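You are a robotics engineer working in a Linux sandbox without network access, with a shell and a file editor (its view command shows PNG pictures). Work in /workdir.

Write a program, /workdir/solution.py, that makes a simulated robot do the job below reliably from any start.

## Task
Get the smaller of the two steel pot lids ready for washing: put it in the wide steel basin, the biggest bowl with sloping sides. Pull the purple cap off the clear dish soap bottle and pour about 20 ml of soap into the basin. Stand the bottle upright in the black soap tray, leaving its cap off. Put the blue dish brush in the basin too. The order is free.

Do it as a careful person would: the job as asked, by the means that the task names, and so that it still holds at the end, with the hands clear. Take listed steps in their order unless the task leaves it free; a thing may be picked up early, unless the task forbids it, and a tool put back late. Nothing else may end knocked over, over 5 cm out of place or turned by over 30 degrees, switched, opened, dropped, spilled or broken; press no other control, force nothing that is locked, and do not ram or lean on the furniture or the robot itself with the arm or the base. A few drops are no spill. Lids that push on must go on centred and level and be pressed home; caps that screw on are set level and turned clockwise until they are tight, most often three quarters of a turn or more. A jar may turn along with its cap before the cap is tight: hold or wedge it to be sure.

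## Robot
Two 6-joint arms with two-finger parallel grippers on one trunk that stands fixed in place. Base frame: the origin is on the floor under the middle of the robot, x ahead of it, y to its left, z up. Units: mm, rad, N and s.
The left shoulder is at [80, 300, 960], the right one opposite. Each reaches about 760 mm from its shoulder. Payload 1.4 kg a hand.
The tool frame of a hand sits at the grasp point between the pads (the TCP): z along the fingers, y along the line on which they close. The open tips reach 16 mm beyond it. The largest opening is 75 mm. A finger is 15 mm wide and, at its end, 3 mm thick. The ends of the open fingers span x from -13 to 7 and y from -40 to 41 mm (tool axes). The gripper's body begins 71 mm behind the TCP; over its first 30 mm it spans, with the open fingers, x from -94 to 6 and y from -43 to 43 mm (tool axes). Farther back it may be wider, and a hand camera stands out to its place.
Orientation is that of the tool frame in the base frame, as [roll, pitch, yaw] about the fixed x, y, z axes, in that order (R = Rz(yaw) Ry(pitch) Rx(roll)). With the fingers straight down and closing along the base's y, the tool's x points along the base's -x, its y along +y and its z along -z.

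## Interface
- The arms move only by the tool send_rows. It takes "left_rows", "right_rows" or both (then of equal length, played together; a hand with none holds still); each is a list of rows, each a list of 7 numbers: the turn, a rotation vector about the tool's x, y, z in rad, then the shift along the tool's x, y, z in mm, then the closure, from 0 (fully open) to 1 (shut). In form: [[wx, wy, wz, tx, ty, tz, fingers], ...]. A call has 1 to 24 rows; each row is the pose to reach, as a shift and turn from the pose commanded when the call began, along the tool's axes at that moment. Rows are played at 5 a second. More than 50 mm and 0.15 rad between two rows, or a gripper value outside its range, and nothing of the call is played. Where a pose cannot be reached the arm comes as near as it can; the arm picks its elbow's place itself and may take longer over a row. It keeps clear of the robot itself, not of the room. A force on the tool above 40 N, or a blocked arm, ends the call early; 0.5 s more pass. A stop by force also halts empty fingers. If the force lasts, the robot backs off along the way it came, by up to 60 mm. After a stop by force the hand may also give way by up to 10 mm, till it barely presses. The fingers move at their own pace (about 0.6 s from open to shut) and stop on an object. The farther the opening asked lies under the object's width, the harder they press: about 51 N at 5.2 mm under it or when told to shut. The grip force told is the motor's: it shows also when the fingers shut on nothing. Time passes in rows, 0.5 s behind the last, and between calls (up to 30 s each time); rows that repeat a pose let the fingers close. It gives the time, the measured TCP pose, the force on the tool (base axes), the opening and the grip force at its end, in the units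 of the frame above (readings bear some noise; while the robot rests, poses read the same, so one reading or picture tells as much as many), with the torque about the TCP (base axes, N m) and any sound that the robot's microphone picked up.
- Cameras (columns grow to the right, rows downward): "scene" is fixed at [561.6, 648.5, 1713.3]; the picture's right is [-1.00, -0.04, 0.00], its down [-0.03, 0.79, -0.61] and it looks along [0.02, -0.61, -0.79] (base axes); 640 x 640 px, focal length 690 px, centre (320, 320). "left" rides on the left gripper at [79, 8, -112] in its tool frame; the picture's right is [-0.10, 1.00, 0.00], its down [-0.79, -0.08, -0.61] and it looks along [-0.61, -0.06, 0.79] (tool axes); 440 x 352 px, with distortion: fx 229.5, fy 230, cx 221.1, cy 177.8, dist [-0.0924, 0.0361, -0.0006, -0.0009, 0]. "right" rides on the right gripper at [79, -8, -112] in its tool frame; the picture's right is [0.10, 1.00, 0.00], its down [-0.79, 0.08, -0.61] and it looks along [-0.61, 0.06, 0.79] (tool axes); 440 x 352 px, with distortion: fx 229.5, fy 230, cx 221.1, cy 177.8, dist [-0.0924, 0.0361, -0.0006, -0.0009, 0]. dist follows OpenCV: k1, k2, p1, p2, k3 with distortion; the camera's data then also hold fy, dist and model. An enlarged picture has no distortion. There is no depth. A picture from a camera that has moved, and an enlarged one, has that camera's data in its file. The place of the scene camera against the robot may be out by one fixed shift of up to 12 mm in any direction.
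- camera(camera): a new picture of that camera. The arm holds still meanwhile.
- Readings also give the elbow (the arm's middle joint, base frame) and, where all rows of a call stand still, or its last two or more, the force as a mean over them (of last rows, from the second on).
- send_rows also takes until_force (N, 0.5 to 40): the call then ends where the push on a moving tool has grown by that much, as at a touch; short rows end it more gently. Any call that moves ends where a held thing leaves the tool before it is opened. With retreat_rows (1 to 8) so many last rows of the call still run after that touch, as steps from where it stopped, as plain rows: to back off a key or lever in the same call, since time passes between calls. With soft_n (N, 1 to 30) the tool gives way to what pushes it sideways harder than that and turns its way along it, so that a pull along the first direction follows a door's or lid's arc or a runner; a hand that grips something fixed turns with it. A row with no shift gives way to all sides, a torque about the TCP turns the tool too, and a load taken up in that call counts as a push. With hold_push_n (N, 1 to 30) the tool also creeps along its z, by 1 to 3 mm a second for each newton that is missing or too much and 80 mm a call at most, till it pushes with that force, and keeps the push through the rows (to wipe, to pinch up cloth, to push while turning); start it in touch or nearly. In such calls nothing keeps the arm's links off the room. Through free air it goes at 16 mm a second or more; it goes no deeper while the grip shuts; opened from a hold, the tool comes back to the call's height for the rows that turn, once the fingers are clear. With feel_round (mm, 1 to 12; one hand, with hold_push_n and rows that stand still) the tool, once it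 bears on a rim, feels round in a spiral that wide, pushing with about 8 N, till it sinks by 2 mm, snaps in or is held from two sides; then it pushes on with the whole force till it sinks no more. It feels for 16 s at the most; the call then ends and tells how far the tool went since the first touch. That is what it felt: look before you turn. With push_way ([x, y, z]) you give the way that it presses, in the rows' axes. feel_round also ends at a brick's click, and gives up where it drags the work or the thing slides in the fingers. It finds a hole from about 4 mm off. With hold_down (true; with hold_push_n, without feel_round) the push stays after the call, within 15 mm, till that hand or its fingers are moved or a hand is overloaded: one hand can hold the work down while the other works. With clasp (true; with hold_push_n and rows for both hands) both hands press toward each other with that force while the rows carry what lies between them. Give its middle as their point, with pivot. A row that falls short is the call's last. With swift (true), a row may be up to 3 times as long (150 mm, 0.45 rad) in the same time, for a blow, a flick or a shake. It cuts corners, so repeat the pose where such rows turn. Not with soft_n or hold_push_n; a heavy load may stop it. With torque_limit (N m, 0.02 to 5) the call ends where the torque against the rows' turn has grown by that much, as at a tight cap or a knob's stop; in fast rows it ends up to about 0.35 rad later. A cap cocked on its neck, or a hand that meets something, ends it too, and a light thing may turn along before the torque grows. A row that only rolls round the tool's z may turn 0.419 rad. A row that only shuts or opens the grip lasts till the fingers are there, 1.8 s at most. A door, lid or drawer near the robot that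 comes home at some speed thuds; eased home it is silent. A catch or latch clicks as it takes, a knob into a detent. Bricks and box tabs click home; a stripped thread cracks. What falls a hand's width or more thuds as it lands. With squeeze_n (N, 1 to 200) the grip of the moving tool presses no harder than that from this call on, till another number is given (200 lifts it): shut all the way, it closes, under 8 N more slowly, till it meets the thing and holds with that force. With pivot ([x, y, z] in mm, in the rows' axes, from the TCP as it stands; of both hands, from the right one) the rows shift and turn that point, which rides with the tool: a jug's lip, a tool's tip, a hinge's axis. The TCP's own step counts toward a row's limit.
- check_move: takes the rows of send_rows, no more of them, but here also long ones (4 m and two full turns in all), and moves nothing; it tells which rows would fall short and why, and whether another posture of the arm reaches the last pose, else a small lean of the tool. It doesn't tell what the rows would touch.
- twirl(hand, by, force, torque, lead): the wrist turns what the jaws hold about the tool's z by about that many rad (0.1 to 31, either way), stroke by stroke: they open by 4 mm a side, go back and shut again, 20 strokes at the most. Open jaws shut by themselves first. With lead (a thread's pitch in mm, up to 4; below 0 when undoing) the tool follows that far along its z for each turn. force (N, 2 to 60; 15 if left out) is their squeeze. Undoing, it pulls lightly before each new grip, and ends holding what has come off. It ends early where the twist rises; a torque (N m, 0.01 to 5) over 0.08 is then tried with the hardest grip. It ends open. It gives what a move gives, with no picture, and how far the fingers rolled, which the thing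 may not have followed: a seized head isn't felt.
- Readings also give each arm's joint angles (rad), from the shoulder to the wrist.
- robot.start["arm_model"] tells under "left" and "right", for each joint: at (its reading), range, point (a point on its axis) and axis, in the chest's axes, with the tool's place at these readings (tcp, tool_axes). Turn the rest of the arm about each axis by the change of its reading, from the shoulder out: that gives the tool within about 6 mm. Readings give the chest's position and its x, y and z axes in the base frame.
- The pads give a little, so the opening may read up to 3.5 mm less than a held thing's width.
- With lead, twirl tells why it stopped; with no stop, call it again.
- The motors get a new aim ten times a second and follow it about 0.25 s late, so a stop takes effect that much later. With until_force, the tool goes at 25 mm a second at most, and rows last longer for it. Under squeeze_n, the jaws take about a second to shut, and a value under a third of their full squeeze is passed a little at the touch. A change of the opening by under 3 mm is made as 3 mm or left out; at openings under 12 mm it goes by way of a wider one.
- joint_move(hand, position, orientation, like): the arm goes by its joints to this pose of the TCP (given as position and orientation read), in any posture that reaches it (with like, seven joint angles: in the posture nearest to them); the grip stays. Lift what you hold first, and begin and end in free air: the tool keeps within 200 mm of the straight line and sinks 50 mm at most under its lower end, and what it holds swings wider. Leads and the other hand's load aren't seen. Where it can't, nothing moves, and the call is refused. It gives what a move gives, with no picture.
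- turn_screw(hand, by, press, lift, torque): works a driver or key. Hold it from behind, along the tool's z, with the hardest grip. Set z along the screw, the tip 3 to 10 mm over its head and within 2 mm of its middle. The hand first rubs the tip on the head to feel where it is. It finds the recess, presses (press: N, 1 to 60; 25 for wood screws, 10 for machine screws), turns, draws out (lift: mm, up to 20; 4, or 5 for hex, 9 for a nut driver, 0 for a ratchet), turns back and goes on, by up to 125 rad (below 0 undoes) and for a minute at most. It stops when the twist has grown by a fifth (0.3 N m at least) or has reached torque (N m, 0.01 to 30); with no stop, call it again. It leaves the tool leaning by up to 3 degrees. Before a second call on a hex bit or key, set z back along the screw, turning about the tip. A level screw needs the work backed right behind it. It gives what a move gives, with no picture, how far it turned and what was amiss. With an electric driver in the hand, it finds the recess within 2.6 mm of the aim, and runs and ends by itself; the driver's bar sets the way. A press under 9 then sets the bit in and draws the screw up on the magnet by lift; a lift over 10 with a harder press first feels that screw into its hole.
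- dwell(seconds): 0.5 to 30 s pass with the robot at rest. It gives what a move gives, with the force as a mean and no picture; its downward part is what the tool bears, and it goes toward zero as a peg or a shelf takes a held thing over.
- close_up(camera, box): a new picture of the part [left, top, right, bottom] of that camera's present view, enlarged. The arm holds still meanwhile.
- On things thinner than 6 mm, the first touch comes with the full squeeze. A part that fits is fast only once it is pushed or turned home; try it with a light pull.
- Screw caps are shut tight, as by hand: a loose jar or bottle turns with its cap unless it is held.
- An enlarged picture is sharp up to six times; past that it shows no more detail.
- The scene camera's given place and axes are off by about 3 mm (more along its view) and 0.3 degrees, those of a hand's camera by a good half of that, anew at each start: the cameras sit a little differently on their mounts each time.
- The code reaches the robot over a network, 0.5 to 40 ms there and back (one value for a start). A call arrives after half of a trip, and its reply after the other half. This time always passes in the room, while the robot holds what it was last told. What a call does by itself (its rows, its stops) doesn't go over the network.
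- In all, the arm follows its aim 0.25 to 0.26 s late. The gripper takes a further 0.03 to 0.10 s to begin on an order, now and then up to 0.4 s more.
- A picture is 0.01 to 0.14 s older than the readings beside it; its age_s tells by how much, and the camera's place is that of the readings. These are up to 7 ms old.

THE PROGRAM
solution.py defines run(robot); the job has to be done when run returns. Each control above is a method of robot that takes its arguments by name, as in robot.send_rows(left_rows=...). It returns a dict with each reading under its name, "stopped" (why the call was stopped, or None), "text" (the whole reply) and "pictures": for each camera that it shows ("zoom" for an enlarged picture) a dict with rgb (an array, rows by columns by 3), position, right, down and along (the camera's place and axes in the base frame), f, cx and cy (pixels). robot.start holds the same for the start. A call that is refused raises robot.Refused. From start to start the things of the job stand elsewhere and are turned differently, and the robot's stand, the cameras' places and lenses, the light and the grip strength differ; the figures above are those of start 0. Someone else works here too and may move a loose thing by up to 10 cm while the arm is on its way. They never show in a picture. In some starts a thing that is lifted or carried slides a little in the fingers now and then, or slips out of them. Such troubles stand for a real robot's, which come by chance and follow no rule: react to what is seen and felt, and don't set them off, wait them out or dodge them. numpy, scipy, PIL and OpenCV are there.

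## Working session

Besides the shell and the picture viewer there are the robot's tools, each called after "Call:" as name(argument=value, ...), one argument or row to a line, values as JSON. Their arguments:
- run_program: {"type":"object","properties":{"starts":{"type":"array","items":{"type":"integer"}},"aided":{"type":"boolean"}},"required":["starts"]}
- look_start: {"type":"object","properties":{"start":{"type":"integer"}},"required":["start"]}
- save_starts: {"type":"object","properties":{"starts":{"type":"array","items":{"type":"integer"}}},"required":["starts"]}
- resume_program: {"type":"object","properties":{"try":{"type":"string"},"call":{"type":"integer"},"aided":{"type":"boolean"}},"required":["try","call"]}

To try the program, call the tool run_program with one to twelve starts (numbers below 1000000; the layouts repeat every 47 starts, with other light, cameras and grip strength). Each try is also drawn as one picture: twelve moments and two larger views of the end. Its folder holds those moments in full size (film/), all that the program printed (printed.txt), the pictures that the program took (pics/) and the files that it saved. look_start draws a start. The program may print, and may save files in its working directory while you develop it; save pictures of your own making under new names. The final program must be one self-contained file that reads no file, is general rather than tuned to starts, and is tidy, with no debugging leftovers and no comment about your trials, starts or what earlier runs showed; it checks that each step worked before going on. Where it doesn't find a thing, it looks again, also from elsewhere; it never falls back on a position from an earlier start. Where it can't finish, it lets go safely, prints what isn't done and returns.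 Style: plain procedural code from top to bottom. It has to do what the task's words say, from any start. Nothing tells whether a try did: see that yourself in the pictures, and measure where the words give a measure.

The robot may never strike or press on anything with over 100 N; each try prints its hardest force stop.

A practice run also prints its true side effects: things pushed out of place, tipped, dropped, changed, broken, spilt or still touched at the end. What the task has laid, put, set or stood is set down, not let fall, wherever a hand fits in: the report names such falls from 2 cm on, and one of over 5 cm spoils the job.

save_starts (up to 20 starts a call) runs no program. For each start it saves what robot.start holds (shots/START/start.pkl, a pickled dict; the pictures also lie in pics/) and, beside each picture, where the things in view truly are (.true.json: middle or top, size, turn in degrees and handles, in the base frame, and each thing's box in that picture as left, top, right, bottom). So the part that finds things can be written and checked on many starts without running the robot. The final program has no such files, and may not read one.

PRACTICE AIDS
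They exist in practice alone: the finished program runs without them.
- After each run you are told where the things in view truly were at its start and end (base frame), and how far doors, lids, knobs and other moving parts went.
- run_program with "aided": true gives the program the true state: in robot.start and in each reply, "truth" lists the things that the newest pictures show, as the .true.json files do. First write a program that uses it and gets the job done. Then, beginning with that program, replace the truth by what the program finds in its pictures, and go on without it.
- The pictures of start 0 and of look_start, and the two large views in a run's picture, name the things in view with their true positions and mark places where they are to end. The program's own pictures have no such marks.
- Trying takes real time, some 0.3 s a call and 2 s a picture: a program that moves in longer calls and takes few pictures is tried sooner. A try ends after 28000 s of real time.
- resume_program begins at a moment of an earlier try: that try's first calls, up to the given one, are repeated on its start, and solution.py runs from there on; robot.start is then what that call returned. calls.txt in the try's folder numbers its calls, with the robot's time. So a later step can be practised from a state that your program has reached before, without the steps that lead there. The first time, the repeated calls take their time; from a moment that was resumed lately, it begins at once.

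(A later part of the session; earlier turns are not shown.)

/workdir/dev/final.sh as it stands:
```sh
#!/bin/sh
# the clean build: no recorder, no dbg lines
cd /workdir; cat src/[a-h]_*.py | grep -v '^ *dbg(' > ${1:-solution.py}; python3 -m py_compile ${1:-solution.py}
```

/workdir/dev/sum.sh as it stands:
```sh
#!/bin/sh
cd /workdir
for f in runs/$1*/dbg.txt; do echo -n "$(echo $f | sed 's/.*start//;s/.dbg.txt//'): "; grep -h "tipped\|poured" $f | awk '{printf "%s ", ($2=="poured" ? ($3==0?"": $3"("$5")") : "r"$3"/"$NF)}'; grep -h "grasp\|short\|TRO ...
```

```bash
cd /workdir && ls src && dev/sum.sh 060 2>&1 | head -120
```

```text
a_head.py
b_vision.py
c_motion.py
d_find.py
e_bottle.py
f_lid.py
g_brush.py
h_run.py
112:  r95.5/94)  r101.0/99) 7.88(7.88) r103.56/102) 16.8(8.93) bo41.2 bo25.5 short:ri5.52 li39.5 br15.7 br23.8 
113:  r95.5/95) 0.53(0.53) r101.0/101) 12.08(11.55) r101.67/101) 18.38(6.3) bo40.9 short:le2.78 bo25.2 short:le4.1 li39.5 br15.7 br24.4 
115:  r95.5/98) 3.68(3.68) r100.03/102) 17.85(14.18) bo41.1 bo25.3 li39.3 br15.8 br22.8 
116:  r95.5/93) 0.53(0.53) r101.0/99) 6.3(5.78) r104.38/102) 15.23(8.93) r104.48/102) 21.0(5.78) bo41.1 bo25.2 short:ri6.43 short:le3.96 li39.6 br15.5 br23.7 
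118:  r95.5/96) 2.62(2.62) r100.52/100) 10.5(7.88) r102.26/102) 18.38(7.88) bo41.6 bo25.5 li39.2 br15.7 br23.4 
120:  r95.5/103) 19.95(19.95) bo41.3 TROUBLE:pustopped bo41.3 bo25.8 short:le3.25 li39.8 br15.8 br23.4 
121:  r95.5/93)  r101.0/98) 6.3(6.3) r104.3/102) 17.85(11.55) bo41.2 short:le4.63 bo25.6 li39.5 br15.8 br23.8 
122:  r95.5/94) 0.53(0.53) r101.0/100) 12.08(11.55) r101.67/100) 16.28(4.2) r102.18/101) 21.0(4.73) bo41.8 bo25.5 short:ri4.6 TROUBLE:lithe drag:ti46.0 li39.4 br15.7 br23.2 
123:  r95.5/91)  r101.0/96) 1.58(1.58) r106.5/102) 15.75(14.18) r105.61/101) 21.52(5.78) bo41.4 bo25.3 short:le3.45 li40.0 br15.8 br23.1 
124:  r95.5/94)  r101.0/100) 11.03(11.03) r102.08/101) 18.38(7.35) bo41.3 bo25.2 drag:ti45.0 li39.1 br15.6 br22.1 
125:  r95.5/96) 1.05(1.05) r101.0/101) 13.13(12.08) r101.26/101) 19.43(6.3) bo41.2 TROUBLE:puthe bo41.6 bo25.6 li39.3 br15.5 br23.1 
126:  r95.5/99) 7.88(7.88) r98.06/101) 21.52(13.65) bo41.2 bo25.8 short:le3.09 li39.8 br15.7 br23.8 
```

```bash
cd /workdir && dev/final.sh /tmp/final.py; sed -n 1,420p /tmp/final.py
```

```text
"""Soap into the steel basin, the open bottle into the tray, the small lid and the brush into the basin."""
from types import SimpleNamespace

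import cv2
import numpy as np
from scipy.spatial.transform import Rotation

# Sizes in mm. Heights are in the base frame.
COUNTER = 860
RIM_HEIGHT, RIM_RADIUS, FLOOR_HEIGHT = COUNTER + 91, 128, COUNTER + 5
KNOB_HEIGHT, LID_RADIUS = COUNTER + 48, 83
CAP_HEIGHT = COUNTER + 155
HEAD_HEIGHT = COUNTER + 25
TRAY_HEIGHT, PAD_HEIGHT = COUNTER + 34, COUNTER + 16
CLEAR_HEIGHT = COUNTER + 170
WORK_AREA = np.array([[470.0, -520.0], [900.0, 640.0]])
GRANITE = np.array([68, 65.5, 60])
UP = np.array([0.0, 0.0, 1.0])
SIDE = {"left": 1, "right": -1}


class Trouble(Exception):
    """A step cannot go on."""


# ---------------------------------------------------------------- geometry

def turn(vector):
    return Rotation.from_rotvec(vector).as_matrix()


def turn_vector(matrix):
    return Rotation.from_matrix(matrix).as_rotvec()


def spin(yaw):
    return turn(np.radians(yaw) * UP)


def nod(pitch):
    return turn([0, np.radians(pitch), 0])


def heading(vector):
    return np.degrees(np.arctan2(vector[1], vector[0]))


def wrap(angle, period=360):
    return (angle + period / 2) % period - period / 2


def unit(vector):
    return vector / np.linalg.norm(vector)


def gap(a, b):
    """Distance in plan view."""
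    return np.linalg.norm((np.asarray(a) - b)[..., :2], axis=-1)


def pose(point, axes):
    result = np.eye(4)
    result[:3, :3], result[:3, 3] = axes, point
    return result


def aim(yaw, tilt, roll=0):
    """Tool axes with the fingers heading to yaw, tilted up from straight down, and rolled (degrees)."""
    return spin(yaw) @ nod(-tilt) @ np.diag([-1.0, 1.0, -1.0]) @ spin(roll)


def to_base(frame, points):
    return np.asarray(points) @ frame[:3, :3].T + frame[:3, 3]


def to_frame(frame, points):
    return (np.asarray(points) - frame[:3, 3]) @ frame[:3, :3]


def raised(frame, by):
    return pose(frame[:3, 3] + by * UP, frame[:3, :3])


def backed(frame, by):
    return pose(frame[:3, 3] - by * frame[:3, 2], frame[:3, :3])


def holding(point, axes, in_tool):
    """The tool pose that brings a point riding with the tool to this place."""
    return pose(point - axes @ in_tool, axes)


def bearing(hand, point):
    return heading(point - np.array([60, 300 * SIDE[hand], 0]))


def slack(hand, frame):
    """How far a tool pose lies inside the arm's reach (mm) and the wrist's ranges (degrees)."""
    wrist = to_base(frame, [-44, 0, -166.5]) - [60, 300 * SIDE[hand], 960]
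    into_plane = spin(-heading(wrist))
    wrist, axes = into_plane @ wrist, into_plane @ frame[:3, :3]
    fingers = axes[:, 2]
    tilt = np.arctan2(fingers[0], -fingers[2])
    out, up = wrist[0] - 20 - 74 * np.sin(tilt), wrist[2] + 74 * np.cos(tilt)
    stretch = np.hypot(out, up)
    forearm = np.arctan2(up, out) - np.arccos(min(1, (stretch ** 2 + 252.3 ** 2 - 264 ** 2) / (2 * stretch * 252.3)))
    unrolled = np.array([-np.cos(tilt), 0, -np.sin(tilt)])
    roll = np.arctan2(np.cross(unrolled, axes[:, 0]) @ fingers, unrolled @ axes[:, 0])
    angles = np.degrees([1.329 + forearm - tilt, np.arcsin(fingers[1]), roll])
    return min(516 - stretch, *(np.array([88, 88, 118]) - np.abs(angles)))


def tilt_of(frame):
    return np.degrees(np.arccos(-frame[2, 2]))


def reachable(hand, frame, spare=12):
    """A tool pose, with the fingers tilted up by as much as the arm needs to get there."""
    across = unit(np.cross(frame[:3, 2] + [0.05, 0, 0], UP))
    for more in range(max(91 - int(tilt_of(frame)), 1)):
        tilted = pose(frame[:3, 3], turn(np.radians(more) * across) @ frame[:3, :3])
        if slack(hand, tilted) > spare:
            break
    if slack(hand, tilted) < -5:
        raise Trouble(f"a place is beyond the {hand} arm's reach")
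    return tilted


# ---------------------------------------------------------------- shapes: lists of convex parts

def ring(rx, ry, z, power=2.0):
    a = np.linspace(0, 2 * np.pi, 32, endpoint=False)
    x, y = (np.sign(w) * np.abs(w) ** (2 / power) for w in (np.cos(a), np.sin(a)))
    return np.c_[rx * x, ry * y, np.full(32, z)]


def loft(rings):
    return [np.vstack(pair) for pair in zip(rings, rings[1:])]


def lathe(profile):
    return loft([ring(r, r, z) for r, z in profile])


def turned(shape, axes):
    return [part @ axes.T for part in shape]


# The knob's outline takes in its mirror image in the lid.
KNOB = lathe([(9.3, -35), (14.4, -32), (11.8, -25.8), (16.5, -23.2), (16.8, -20), (10.3, -13.4), (10.3, -7.2),
              (13.4, -4.6), (20.6, -2), (20.6, 3), (16.8, 5.7), (8.2, 6.7)])
CAP = lathe([(13.5, -12), (13.5, 11), (12.5, 12)])
COLLAR = lathe([(12.8, -17), (12.8, -15)])
COLLAR_FRONT = loft([np.array([[r, 0, z] for r in (10.5, 13) for z in (-17, -15)]) @ spin(angle).T
                     for angle in range(70, 291, 22)])
# The brush lies along +x from the middle of its head: x, half width, half thickness, z.
BRUSH_SPINE = np.array([[2, 11.5, 4, 1], [25, 9.5, 5.5, 5], [50, 8.5, 6, 7], [75, 9.5, 6.5, 5.5], [100, 11, 7, 2],
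                        [135, 12.5, 8, -5], [165, 13, 8, -11], [205, 12.5, 7, -16], [218, 10, 5.5, -17],
                        [225, 3, 2, -17]])
HANDLE = loft([ring(w, t, 0)[:, [2, 0, 1]] + [x, 0, z] for x, w, t, z in BRUSH_SPINE])
BRUSH = lathe([(20, -4), (21.5, -1.5), (21.5, 0), (18, 4), (10.5, 6)]) + HANDLE
GRIP_ON_NECK, GRIP_ON_HANDLE = np.array([48, 0, 7]), np.array([140, 0, -6])
TRAY_RIM = np.array([[-157, -65], [-147, -8], [-135, 32], [-110, 66], [-60, 91], [0, 100], [60, 87], [100, 64],
                     [141, 26], [159, -63], [142, -75], [70, -95], [0, -101], [-70, -96], [-140, -79]], float)
TRAY = [np.c_[TRAY_RIM, np.zeros(len(TRAY_RIM))]]
PAD = loft([ring(37.5, 45, z, 20) for z in (-10, 0)])


# ---------------------------------------------------------------- pictures

def project(pic, points):
    d = np.asarray(points, float) - pic["position"]
    depth = np.maximum(d @ pic["along"], 1e-3)
    x, y = np.clip(d @ pic["right"] / depth, -3, 3), np.clip(d @ pic["down"] / depth, -3, 3)
    if "dist" in pic:
        k1, k2, p1, p2, k3 = pic["dist"]
        r = x * x + y * y
        s = 1 + r * (k1 + r * (k2 + r * k3))
        x, y = x * s + 2 * p1 * x * y + p2 * (r + 2 * x * x), y * s + p1 * (r + 2 * y * y) + 2 * p2 * x * y
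    return np.stack([pic["cx"] + pic["f"] * x, pic["cy"] + pic.get("fy", pic["f"]) * y], -1)


def pitched(pic, degrees):
    axes = turn(np.radians(degrees) * np.asarray(pic["right"]))
    return {**pic, "down": axes @ pic["down"], "along": axes @ pic["along"]}


def at_height(pic, point, z):
    """Where the line of sight through a point meets a level plane."""
    ray = point - pic["position"]
    return pic["position"] + ray * (z - pic["position"][2]) / ray[..., 2:]


def blur(image, sigma):
    return cv2.GaussianBlur(image, (0, 0), sigma)


def sample(pic, points, step):
    """The log colours that a picture shows at a grid of points, step mm apart; NaN outside of it."""
    pixels = project(pic, points).astype(np.float32)
    per_step = step * pic["f"] / np.linalg.norm(points.mean((0, 1)) - pic["position"])
    image = blur(pic["rgb"].astype(np.float32), max(0.5, 0.45 * per_step))
    return np.log(8 + cv2.remap(image, pixels[..., 0], pixels[..., 1], cv2.INTER_LINEAR, borderValue=(np.nan,) * 3))


def level_grid(corners, z, step):
    x, y = np.meshgrid(*(np.arange(lo, hi, step) for lo, hi in np.transpose(corners)))
    return np.dstack([x, y, np.full(x.shape, z)])


def balanced(pic):
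    """A picture without its camera's colour cast and brightness, judged by the granite of the counter."""
    granite = np.nanmedian(sample(pic, level_grid([[600, -400], [850, 550]], COUNTER, 6), 6), (0, 1))
    return {**pic, "rgb": pic["rgb"] * (GRANITE / (np.exp(granite) - 8))}


def ramp(value, low, high):
    return np.clip((value - low) / (high - low), 0, 1)


def purple(colour):
    r, g, b = np.moveaxis(colour, -1, 0)
    return ramp(np.minimum((r + b) / 2, np.minimum(r, b) + 0.08) - g, 0.02, 0.3)


def blue(colour, least=0.12):
    r, g, b = np.moveaxis(colour, -1, 0)
    return ramp(np.minimum(b - g, 0.6 * (b - r) - np.maximum(r - g, 0)), least, 0.12 + 1.6 * least)


def bluish(colour):
    """Blue, taking in the pale sheen that it has from close by."""
    return blue(colour, 0.01)


def dark(colour):
    """Darker than most of the view."""
    shade = colour.mean(-1)
    return 1 - ramp(shade - np.nanmedian(shade), -0.9, -0.3)


def inky(colour):
    return np.maximum(dark(colour), purple(colour))


def black(colour):
    """Dark and without the warm tone of the counter."""
    return 1 - ramp(colour.mean(-1) + 3 * (colour[..., 0] - colour[..., 2]), 3.5, 4.6)


def light(colour):
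    return ramp(colour.mean(-1), 2.6, 4.2)


def match(pic, shape, tint, guess, span, step, depths=(1.0,), band=6):
    """Lays a shape's outline over the tinted patch that fits it best within span of the guess.

    depths are the distances to try, as multiples of the guess's. Returns the shape's place and the fit, -1 to 1.
    """
    eye = pic["position"]
    distance, along = np.linalg.norm(guess - eye), unit(guess - eye)
    right = unit(np.cross(along, UP + 1e-3))
    down = np.cross(along, right)

    def flat(points):
        return (points - eye) @ np.c_[right, down] * (distance / step / np.maximum((points - eye) @ along, 20))[:, None]

    nearest = flat(np.vstack(shape) + eye + min(depths) * (guess - eye)).clip(-300, 300)
    low, high = np.floor(nearest.min(0) - 2 * band).astype(int), np.ceil(nearest.max(0) + 2 * band).astype(int)
    play = int(span / step) + 2
    u, v = np.meshgrid(*(np.arange(a - play, b + play) * step for a, b in zip(low, high)))
    image = tint(sample(pic, guess + u[..., None] * right + v[..., None] * down, step))
    seen = np.isfinite(image).astype(np.float32)
    image = np.nan_to_num(image).astype(np.float32)
    image = seen * (blur(image, 1) / (blur(seen, 1) + 1e-6) - blur(image, band) / (blur(seen, band) + 1e-6))
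    fits, spots = [], []
    for depth in depths:
        mask = np.zeros(4 * (high - low)[::-1], np.uint8)
        for part in shape:
            corners = 4 * (flat(part + eye + depth * (guess - eye)) - low) + 1.5
            cv2.fillConvexPoly(mask, cv2.convexHull(np.round(16 * corners).astype(np.int32)), 255, cv2.LINE_8, 4)
        mask = cv2.resize(mask.astype(np.float32) / 255, None, fx=0.25, fy=0.25, interpolation=cv2.INTER_AREA)
        model = blur(mask, 1) - blur(mask, band)
        weight = blur(np.abs(model), band / 2)
        weight /= weight.max()
        common = cv2.matchTemplate(image, model * weight, cv2.TM_CCORR)
        power = cv2.matchTemplate(image ** 2 + 5e-4, weight, cv2.TM_CCORR)
        fit = common / np.sqrt(power * (model ** 2 * weight).sum())
        row, col = np.add(np.unravel_index(fit[1:-1, 1:-1].argmax(), np.subtract(fit.shape, 2)), 1)
        fits.append(fit[row, col])
        spots.append([col + summit(fit[row, col - 1:col + 2]), row + summit(fit[row - 1:row + 2, col])])
    best = int(np.argmax(fits))
    index = best + (summit(fits[best - 1:best + 2]) if 0 < best < len(fits) - 1 else 0)
    depth, col, row = (np.interp(index, range(len(fits)), series) for series in (depths, *np.transpose(spots)))
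    return eye + depth * (guess - eye + step * ((col - play) * right + (row - play) * down)), float(fits[best])


def summit(three):
    """Offset of a parabola's top from the middle one of three values."""
    a, b, c = three
    return float(np.clip((c - a) / (2 * max(2 * b - a - c, 1e-9)), -0.5, 0.5))


def peaks(score, grid, count, apart):
    score, found = np.nan_to_num(score, nan=-9), []
    for _ in range(count):
        index = np.unravel_index(score.argmax(), score.shape)
        found.append((grid[index], float(score[index])))
        score[gap(grid, grid[index]) < apart] = -9
    return found


def roundness(pic, grid, radii):
    """For each point of a level grid, how well the edges at these radii run round it."""
    step = grid[0, 1, 0] - grid[0, 0, 0]
    edge = int(max(radii) / step) + 4
    wide = level_grid([grid[0, 0, :2] - edge * step, grid[-1, -1, :2] + (edge + 0.5) * step], grid[0, 0, 2], step)
    dy, dx = np.nan_to_num(np.gradient(blur(sample(pic, wide, step).mean(-1), 0.7)))
    ways = [blur(w, 1.0) for w in (dx * dx - dy * dy, 2 * dx * dy, dx * dx + dy * dy)]
    u, v = np.meshgrid(*[np.arange(-edge, edge + 1) * step] * 2)
    band = sum(np.exp(-0.5 * ((np.hypot(u, v) - r) / step) ** 2) for r in radii)
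    angle = 2 * np.arctan2(v, u)
    return sum(cv2.matchTemplate((way / (ways[2] + 1e-3)).astype(np.float32),
                                 (band * wave / band.sum()).astype(np.float32), cv2.TM_CCORR)
               for way, wave in zip(ways, (np.cos(angle), np.sin(angle))))


def blobs(pic, tint, z, size):
    """A level grid over the work area, and how much a tinted patch of this size stands out at each point."""
    grid = level_grid(WORK_AREA, z, 3)
    image = tint(sample(pic, grid, 3))
    image = np.nan_to_num(image, nan=np.nanmedian(image) if np.isfinite(image).any() else 0)
    return grid, blur(image, size / 12) - blur(image, size / 4)


def best_match(pic, shape, tint, guesses, yaws, span, step):
    """The best of several guesses and turns of a shape at a known height: place, yaw and fit."""
    tries = []
    for guess in guesses:
        for yaw in yaws:
            place, fit = match(pic, turned(shape, spin(yaw)), tint, guess, span, step)
            tries.append(SimpleNamespace(at=at_height(pic, place, guess[2]), yaw=yaw, fit=fit))
    return max(tries, key=lambda found: found.fit)


def best_turn(pic, shape, tint, guesses, yaws, span, step):
    rough = best_match(pic, shape, tint, guesses, yaws, span, 2 * step)
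    finer = rough.yaw + (yaws[1] - yaws[0]) * np.linspace(-0.6, 0.6, 7)
    return best_match(pic, shape, tint, [rough.at], finer, 15, step)


def footprint(part, found):
    return cv2.convexHull((found.at + part @ spin(found.yaw).T)[:, :2].astype(np.float32))


# ---------------------------------------------------------------- finding things from afar

def spot_basin(pic):
    grid = level_grid(WORK_AREA, RIM_HEIGHT, 2)
    at, fit = peaks(roundness(pic, grid, [RIM_RADIUS - 2, RIM_RADIUS]), grid, 1, 0)[0]
    return SimpleNamespace(at=at, yaw=0, fit=fit)


def spot_lid(pic):
    """A dark knob in the middle of rings of the small lid's size."""
    low = level_grid(WORK_AREA, COUNTER + 6, 2)
    rings = roundness(pic, low, [68, 75, 82])
    grid, score = blobs(pic, dark, KNOB_HEIGHT - 5, 50)
    tries = []
    for at, _ in peaks(rings, low, 3, 40) + peaks(score, grid, 12, 40):
        found = best_match(pic, KNOB, dark, [np.r_[at[:2], KNOB_HEIGHT]], [0], 16, 1.5)
        found.fit = np.sqrt(max(rings[gap(low, found.at) < 9].max(initial=0), 0) * max(found.fit, 0))
        tries.append(found)
    return max(tries, key=lambda found: found.fit)


def spot_cap(pic, z=CAP_HEIGHT):
    grid, score = blobs(pic, purple, z, 30)
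    return best_match(pic, CAP + COLLAR, purple, [at for at, _ in peaks(score, grid, 5, 30)], [0], 20, 1.2)


def spot_brush(pic):
    grid, score = blobs(pic, blue, HEAD_HEIGHT, 40)
    return best_turn(pic, BRUSH, blue, [peaks(score, grid, 1, 0)[0][0]], np.arange(-180, 180, 10), 230, 2)


def spot_tray(pic):
    """The tray, and as its place the middle of the floor that the scouring pad leaves bare."""
    grid, score = blobs(pic, black, PAD_HEIGHT, 200)
    pad = best_turn(pic, PAD, light, [at for at, _ in peaks(score, grid, 4, 120)], np.arange(-90, 90, 15), 120, 1.5)
    tray = best_turn(pic, TRAY, black, [np.r_[pad.at[:2], TRAY_HEIGHT]], np.arange(-180, 180, 10), 80, 1.1)
    floor, taken = footprint(0.77 * TRAY[0], tray), footprint(PAD[0], pad)
    spots = level_grid([tray.at[:2] - 100, tray.at[:2] + 100], COUNTER + 3, 2).reshape(-1, 3)
    room = [min(cv2.pointPolygonTest(floor, at, True), -cv2.pointPolygonTest(taken, at, True))
            for at in spots[:, :2].tolist()]
    fit = np.sqrt(max(tray.fit, 0) * max(pad.fit, 0)) if gap(pad.at, tray.at) < 90 else 0
    return SimpleNamespace(at=spots[np.argmax(room)], yaw=tray.yaw, fit=fit)


# ---------------------------------------------------------------- the arms

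EASE = 11  # raising the command by this much takes the push off a soft arm that has come to rest, and lifts nothing


def tool(bot, hand):
    return pose(bot.now[hand + "_position"], Rotation.from_euler("xyz", bot.now[hand + "_orientation"]).as_matrix())


def opening(bot, hand):
    return bot.now[hand + "_gripper_width"]


def slipping(bot):
    """The hands whose opening has changed by more than their load allows."""
    return [hand for hand, load in bot.loads.items() if abs(opening(bot, hand) - load.width) > load.allowed]


def play(bot, steps, **options):
    """Plays, for each hand named, turns and shifts given in the tool's axes."""
    rows = {hand + "_rows": [[*map(float, step), bot.closure[hand]] for step in steps[hand]] for hand in steps}
```

```bash
cd /workdir && sed -n 420,800p /tmp/final.py
```

```text
    rows = {hand + "_rows": [[*map(float, step), bot.closure[hand]] for step in steps[hand]] for hand in steps}
    bot.now = bot.robot.send_rows(**rows, **options)
    if bot.now["stopped"]:
        raise Trouble(bot.now["stopped"])
    if slipping(bot):
        raise Trouble(f"the {bot.loads[slipping(bot)[0]].name} has slipped")


def move(bot, hand, goal, pace=35):
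    """Goes to a pose along a straight line, by at most pace mm a row."""
    for _ in range(6):
        way = np.linalg.inv(tool(bot, hand)) @ goal
        whole = np.r_[turn_vector(way[:3, :3]), way[:3, 3]]
        count = int(max(np.linalg.norm(whole[:3]) * 300, np.linalg.norm(whole[3:])) / pace) + 1
        play(bot, {hand: [whole * k / count for k in range(1, min(count, 24) + 1)]})
        if count <= 24:
            return


def miss(bot, hand, goal):
    """How far the tool is from a pose, in mm; a degree counts as 2 mm."""
    way = np.linalg.inv(tool(bot, hand)) @ goal
    return max(np.linalg.norm(way[:3, 3]), 2 * np.degrees(np.linalg.norm(turn_vector(way[:3, :3]))))


def reach(bot, hand, goal, within=4, pace=35):
    """Goes to a pose and makes up for what the soft joints fall short."""
    for _ in range(4):
        move(bot, hand, goal, pace)
        if miss(bot, hand, goal) < within:
            return
    if miss(bot, hand, goal) > within + 15:
        raise Trouble(f"the {hand} hand does not get to its place")


def shift(bot, hand, by, pace=35):
    move(bot, hand, pose(tool(bot, hand)[:3, 3] + by, tool(bot, hand)[:3, :3]), pace)


def lower(bot, hand, lowest):
    """Lets a hand down step by step until it comes to rest; the tool is to be above the height lowest by then."""
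    sunk = [0]
    while sum(sunk[-2:]) > 3.5 or (max(sunk) < 4 and len(sunk) < 6):
        before = tool(bot, hand)[2, 3]
        if before < lowest:
            raise Trouble(f"there is nothing under the {hand} hand")
        shift(bot, hand, -7 * UP, 3)
        sunk.append(before - tool(bot, hand)[2, 3])


def park(bot, hand):
    """Lifts a hand above all that stands on the counter, and draws it back to where it hides nothing."""
    here = tool(bot, hand)
    if here[0, 3] > 375 and here[2, 3] < CLEAR_HEIGHT + 20:
        reach(bot, hand, reachable(hand, raised(backed(here, 25), max(CLEAR_HEIGHT - here[2, 3], 70))), 18, 18)
    move(bot, hand, pose([345, 320 * SIDE[hand], CLEAR_HEIGHT], aim(0, 40)))


# ---------------------------------------------------------------- holding things

def open_to(bot, hand, width):
    bot.loads.pop(hand, None)
    bot.closure[hand] = float(1 - width / 75)
    play(bot, {hand: np.zeros((4, 6))}, squeeze_n=200)


def grasp(bot, hand, name, thing, least, most):
    """Shuts a hand on a thing of this pose and width, first gently, then fully, and notes how it holds it."""
    bot.closure[hand] = 1.0
    play(bot, {hand: np.zeros((7, 6))}, squeeze_n=30)
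    play(bot, {hand: np.zeros((4, 6))}, squeeze_n=200)
    if not least < opening(bot, hand) < most:
        raise Trouble(f"the {name} is not between the fingers")
    here = tool(bot, hand)
    load = SimpleNamespace(name=name, width=opening(bot, hand), allowed=6, home=here, grip=np.linalg.inv(thing) @ here)
    bot.loads[hand] = bot.taken[hand, name] = load
    return load


def holds(bot, hand, name):
    return hand in bot.loads and bot.loads[hand].name == name


def held(bot, hand):
    """The pose of what a hand holds."""
    return tool(bot, hand) @ np.linalg.inv(bot.loads[hand].grip)


def bringing(bot, hand, point, axes):
    """The tool pose that brings what a hand holds to this place and turn."""
    return reachable(hand, pose(point, axes) @ bot.loads[hand].grip)


def lift(bot, hand, away, height):
    """Lifts what a hand has gripped, and carries it a way across."""
    home = bot.loads[hand].home
    move(bot, hand, reachable(hand, pose(home[:3, 3] + 0.2 * away + 60 * UP, home[:3, :3]), 3), 12)
    move(bot, hand, reachable(hand, pose(home[:3, 3] + away + height * UP, home[:3, :3]), 3), 20)


def set_down(bot, hand, goal, above):
    """Lets what a hand holds down from so far above a tool pose until it is borne, and lets go."""
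    reach(bot, hand, reachable(hand, raised(goal, above)), 5, 12)
    lower(bot, hand, goal[2, 3] - 40)
    shift(bot, hand, EASE * UP)
    open_to(bot, hand, min(opening(bot, hand) + 26, 75))
    park(bot, hand)


def put_back(bot, hand):
    """Sets what a hand holds down at its home, however low it may hang in the fingers."""
    home = bot.loads[hand].home
    if gap(tool(bot, hand)[:3, 3], home[:3, 3]) > 40:
        move(bot, hand, reachable(hand, raised(home, 140)), 20)
    set_down(bot, hand, home, min(75, max(tool(bot, hand)[2, 3] - home[2, 3], 10)))


def recover(bot):
    """After a mishap: puts back what has slid in the fingers, and takes empty hands out of the way."""
    slid = slipping(bot)
    for hand in slid:
        bot.loads[hand].width, bot.loads[hand].allowed = opening(bot, hand), 6
        if opening(bot, hand) < 4:
            del bot.loads[hand]
    if "left" in bot.loads and holds(bot, "right", bot.loads["left"].name):
        del bot.loads["left"]
    for hand in SIDE:
        if hand not in bot.loads and tool(bot, hand)[0, 3] > 375:
            open_to(bot, hand, min(opening(bot, hand) + 30, 75))
            park(bot, hand)
    for hand in set(slid) & set(bot.loads):
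        put_back(bot, hand)


# ---------------------------------------------------------------- looking for things

# For each thing: how it is found from afar, the least fit that counts, and the hand that may go and look for it.
SPOTTERS = {"basin": (spot_basin, 0.42, "left"), "cap": (spot_cap, 0.55, "right"), "lid": (spot_lid, 0.4, "left"),
            "brush": (spot_brush, 0.6, "right"), "tray": (spot_tray, 0.48, "left")}
# For each thing seen from close by: its shape, tint and size, the turns about its own axes to try, and the distances.
NEAR_AND_FAR = np.linspace(-1, 1, 9)
ROLLS = [(roll, 0, 0) for roll in range(-9, 10, 3)]
LOOKS = {"cap": (CAP + COLLAR, purple, 20, [(roll, 0, 0) for roll in range(-24, 25, 4)], NEAR_AND_FAR),
         "neck": (COLLAR_FRONT, inky, 20, ROLLS, NEAR_AND_FAR),
         "lid": (KNOB, dark, 25, ROLLS, NEAR_AND_FAR),
         "brush": (BRUSH, bluish, 35, [(0, 0, yaw) for yaw in range(-12, 13, 3)], NEAR_AND_FAR),
         "handle": ([part - GRIP_ON_HANDLE for part in BRUSH], bluish, 45,
                    [(0, pitch, yaw) for pitch in range(-8, 9, 4) for yaw in range(-9, 10, 3)],
                    np.array([-0.12, 0, 0.12]))}


def picture(bot, camera):
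    pic = bot.robot.camera(camera=camera)["pictures"][camera]
    return balanced(pic) if camera == "scene" else pic


def close_up(bot, camera, point, radius):
    """An enlarged picture of what lies within radius of a point."""
    pic = dict(bot.robot.start["pictures"][camera])
    if camera != "scene":
        moved = tool(bot, camera) @ np.linalg.inv(bot.first[camera])
        pic.update({way: moved[:3, :3] @ pic[way] for way in ("right", "down", "along")})
        pic["position"] = to_base(moved, pic["position"])
    size, depth = np.array(pic["rgb"].shape[1::-1]), max((point - pic["position"]) @ pic["along"], 1)
    half = size / 2 * np.clip(2 * radius * pic["f"] / depth / size.min(), 1 / 6, 1)
    middle = np.clip(project(pic, point), half, size - half)
    box = [round(edge) for edge in (*(middle - half), *(middle + half))]
    return bot.robot.close_up(camera=camera, box=box)["pictures"]["zoom"]


def find(bot, name):
    """Finds a thing with the scene camera, else from above with a hand's camera, whose pitch is known only roughly."""
    spot, least, hand = SPOTTERS[name]
    found = spot(picture(bot, "scene"))
    in_scene = found.fit >= least
    if not in_scene:
        for side, yaw in ((330, 0), (200, -35)):
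            move(bot, hand, reachable(hand, pose([400, side * SIDE[hand], 1090], aim(yaw * SIDE[hand], 20))))
            pic = picture(bot, hand)
            for other in (spot(pitched(pic, error)) for error in (-4, 0, 4)):
                if other.fit > found.fit and np.all((WORK_AREA[0] < other.at[:2]) & (other.at[:2] < WORK_AREA[1])):
                    found = other
        park(bot, hand)
    if found.fit < least:
        raise Trouble(f"the {name} is not to be seen")
    found.in_scene = in_scene
    return found


def sight(bot, hand, name, guess, span):
    """The pose of a thing as a hand's camera sees it, within span of a guess; its size tells how far it is."""
    shape, tint, size, angles, farther = LOOKS[name]
    place, turns = guess[:3, 3], guess[:3, :3] @ turn(np.radians(angles))
    pic = close_up(bot, hand, place, size + span)
    depth = np.clip(1.2 * span / np.linalg.norm(place - pic["position"]), 0.08, 0.3)

    def best(tries, within, deeper, step, band):
        return max(((*match(pic, turned(shape, axes), tint, place, within, step, 1 + deeper * farther, band), axes)
                    for axes in tries), key=lambda one: one[1])

    place, _, _ = best(turns[::2], span, depth, size / 20, 4)
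    place, _, axes = best(turns, 8, 0.1, size / 25, 4)
    place, fit, _ = best([axes], 5, 0.1, size / 45, 5)
    if fit > 0.45:
        return pose(place, axes)
    if span > 100:
        raise Trouble(f"the {name} is not where it was")
    return sight(bot, hand, name, guess, max(span + 50, 101))


def home_in(bot, hand, name, thing, grip, backs):
    """Comes up to a thing by stages, and looks at each until it keeps its place. grip is the tool's pose in its frame.

    After each mishap the hand looks from higher up.
    """
    axes = thing[:3, :3]
    for back in backs:
        for _ in range(4):
            vantage = raised(backed(thing @ grip, back), bot.mishaps * back / 10)
            reach(bot, hand, reachable(hand, vantage, 3), 3 + back / 15, 12 + back / 5)
            before, thing = thing, sight(bot, hand, name, pose(thing[:3, 3], axes), 18 + back / 2)
            if np.linalg.norm((thing - before)[:3, 3]) < 5 + back / 6:
                break
    return thing


def check_basin(bot, basin):
    """Makes sure, with a hand over it, that the basin still stands where it was found."""
    grid = level_grid([basin[:2] - 120, basin[:2] + 120], RIM_HEIGHT, 2)
    at, fit = peaks(roundness(picture(bot, "scene"), grid, [RIM_RADIUS - 2, RIM_RADIUS]), grid, 1, 0)[0]
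    return at if fit > 0.45 else basin


# ---------------------------------------------------------------- the bottle

# The bottle's frame lies in the middle of its cap, with z up and x away from the hand that holds it.
HAND_ON_BOTTLE = pose([-12, 0, -60], aim(0, 72))
HAND_ON_CAP = holding(np.zeros(3), aim(0, 48), np.array([2, 0, 4]))
MOUTH, BOTTLE_BASE = 9 * UP, COUNTER - CAP_HEIGHT
DOSE, ML_PER_MM, ML_PER_DEGREE = 20, 2.1, 3.2


def bottle_turn(bot, cap):
    """The heading of the bottle's long side, from the outline of the soap in it."""
    foot = cap + BOTTLE_BASE * UP
    pic = close_up(bot, "right", foot + 20 * UP, 60)

    def fit(yaw, fill):
        soap = loft([ring(29, 19, 0, 2.7), ring(31.5, 21, 3, 2.7), ring(31.5, 21, fill, 2.7)])
        return match(pic, turned(soap, spin(yaw)), purple, foot, 25, 1, (0.94, 0.98, 1.02, 1.06), band=4)[1], yaw, fill

    _, yaw, fill = max(fit(yaw, fill) for yaw in range(-90, 90, 15) for fill in (14, 21, 30, 42))
    best = max(fit(yaw + more, fill * factor) for more in (-8, -4, 0, 4, 8) for factor in (0.85, 1, 1.15))
    return best[1]


def grip_bottle(bot, look, bottle):
    """Grips the bottle under its shoulder with the right hand, homing in on its cap or its neck."""
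    bottle = home_in(bot, "right", look, bottle, HAND_ON_BOTTLE, (85, 40))
    reach(bot, "right", reachable("right", bottle @ HAND_ON_BOTTLE, 3), 3, 12)
    return grasp(bot, "right", "bottle", bottle, 37, 66)


def lift_bottle(bot, basin):
    lift(bot, "right", 20 * unit((held(bot, "right")[:3, 3] - basin) * [1, 1, 0]) + [-50, 0, 0], 125)


def stand_up(bot, bottle):
    """Takes a leaning bottle by its cap and stands it on its foot."""
    grip = pose([-4, 0, 0], aim(0, 72))
    bottle = home_in(bot, "right", "cap", pose(bottle[:3, 3], spin(5)), grip, (85, 40))
    reach(bot, "right", reachable("right", bottle @ grip, 3), 3, 12)
    load = grasp(bot, "right", "bottle", bottle, 21, 30)
    foot = to_base(bottle, BOTTLE_BASE * UP)
    load.home = pose([*(1.3 * foot - 0.3 * bottle[:3, 3])[:2], bottle[2, 3] + 4], spin(5)) @ grip
    set_down(bot, "right", load.home, 25)


def take_capped_bottle(bot):
    """Takes the bottle by two opposite faces, and notes how the hand's view of it differs from the scene camera's."""
    basin, bottle = find(bot, "basin").at, pose(find(bot, "cap").at, spin(5))
    open_to(bot, "right", 75)
    bottle = home_in(bot, "right", "cap", bottle, pose([-79, 0, -56], aim(0, 45)), (100,))
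    if bottle[2, 2] < np.cos(np.radians(14)):
        stand_up(bot, bottle)
        raise Trouble("the bottle was leaning")
    yaw = wrap(bottle_turn(bot, bottle[:3, 3]) - 10, 90) + 10
    load = grip_bottle(bot, "cap", pose(bottle[:3, 3], spin(np.clip(yaw, -22, 40))))
    load.allowed = 2  # if the bottle slid any lower, these fingers would bar the way to the cap
    cap = held(bot, "right")[:3, 3]
    seen = best_match(picture(bot, "scene"), CAP + COLLAR, purple, [np.r_[cap[:2], CAP_HEIGHT]], [0], 30, 1.2)
    bot.offset["right"] = (cap - seen.at) * (seen.fit > 0.5)
    lift_bottle(bot, basin)


def keep_open_bottle(bot):
    """Takes the open bottle up again if it has been set down or has slid out of the fingers."""
    if not holds(bot, "right", "bottle"):
        basin, last = find(bot, "basin").at, bot.taken["right", "bottle"]
        bot.soap.marks = np.full(2, np.nan)
        open_to(bot, "right", 75)
        grip_bottle(bot, "neck", last.home @ np.linalg.inv(last.grip))
        lift_bottle(bot, basin)


def bottle_view(bot, bottle, depth, top, bottom, half_width):
    """The right hand's view of a bottle, laid onto an upright plane through it: heights and log colours."""
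    y, z = np.meshgrid(np.arange(-half_width, half_width, 0.5), np.arange(top, bottom, -0.25))
    points = to_base(bottle, np.dstack([np.full(y.shape, depth), y, z]))
    return z[:, 0], sample(close_up(bot, "right", points.mean((0, 1)), 40), points, 0.25)


def flattest(strength, width):
    """The row of an image with the strongest level run of this many columns, and how strong that is."""
    runs = np.median(np.lib.stride_tricks.sliding_window_view(np.nan_to_num(strength), width, axis=1), -1).max(1)
    return runs.argmax(), runs.max()


def collar_height(bot, bottle):
    """Where the dark collar of the bottle's neck is seen in the bottle's frame; NaN if it is not."""
    z, colour = bottle_view(bot, bottle, -13, 0, -36, 16)
    shade = cv2.blur(colour.mean(-1), (1, 4))
    row, strength = flattest(np.minimum(shade[:-24], shade[24:]) - shade[12:-12], 24)
    return z[row + 12] if strength > 0.5 else np.nan


def cap_place(bot):
    """A pose for the cap near the counter's edge, where the left hand's way is clear of the basin and the lid."""
    basin, lid = find(bot, "basin").at, find(bot, "lid").at

    def room(at):
        across = spin(bearing("left", at))[:, 1]
        return min(abs((lid - at) @ across) - LID_RADIUS, abs((basin - at) @ across) - RIM_RADIUS - 20, 40)

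    spot = max((np.array([basin[0] - 70, basin[1] + aside, COUNTER + 12]) for aside in range(150, 450, 10)), key=room)
    return pose(spot, spin(bearing("left", spot)))


def hands_apart(bot):
    return tool(bot, "left")[2, 3] - tool(bot, "right")[2, 3]


def pull_cap(bot):
    """The left hand pulls the cap off the bottle, which the right hand holds in front of the trunk."""
    place = cap_place(bot)
    if not holds(bot, "right", "bottle"):
        take_capped_bottle(bot)
        move(bot, "right", bringing(bot, "right", [445, -55, 1130], spin(45)))
    reach(bot, "right", bringing(bot, "right", [441, -13, 1048], spin(80)), 6)
    open_to(bot, "left", 44)
    cap = home_in(bot, "left", "cap", pose(held(bot, "right")[:3, 3], spin(-80)), HAND_ON_CAP, (100, 40))
    reach(bot, "left", cap @ HAND_ON_CAP, 2.5, 12)
    load = grasp(bot, "left", "bottle", cap, 22, 30)
    together = hands_apart(bot)
    for _ in range(6):
        play(bot, {hand: [np.r_[0, 0, 0, SIDE[hand] * by * UP @ tool(bot, hand)[:3, :3]] for by in (5, 10, 15)]
                   for hand in SIDE})
        if hands_apart(bot) > together + 45:
            break
    else:
        raise Trouble("the cap does not come off")
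    load.name, load.home = "cap", reachable("left", place @ load.grip)
    bot.loads["right"].allowed = 6


def put_cap_down(bot):
    if "left" not in bot.loads:
        print("The cap has fallen from the hand.")
        return
    if tool(bot, "left")[1, 3] < 100:
        move(bot, "left", backed(tool(bot, "left"), 60))
        park(bot, "left")
    move(bot, "left", raised(backed(bot.loads["left"].home, 100), 80))
    set_down(bot, "left", bot.loads["left"].home, 35)


def soap_marks(bot):
    """The heights of the collar and of the soap's level in the upright bottle's frame; NaN for what is not seen."""
    bottle, broadside = held(bot, "right"), bot.loads["right"].width > 52
    collar = collar_height(bot, bottle)
    z, colour = bottle_view(bot, bottle, 20 if broadside else 30, -122, -165, 26)
```

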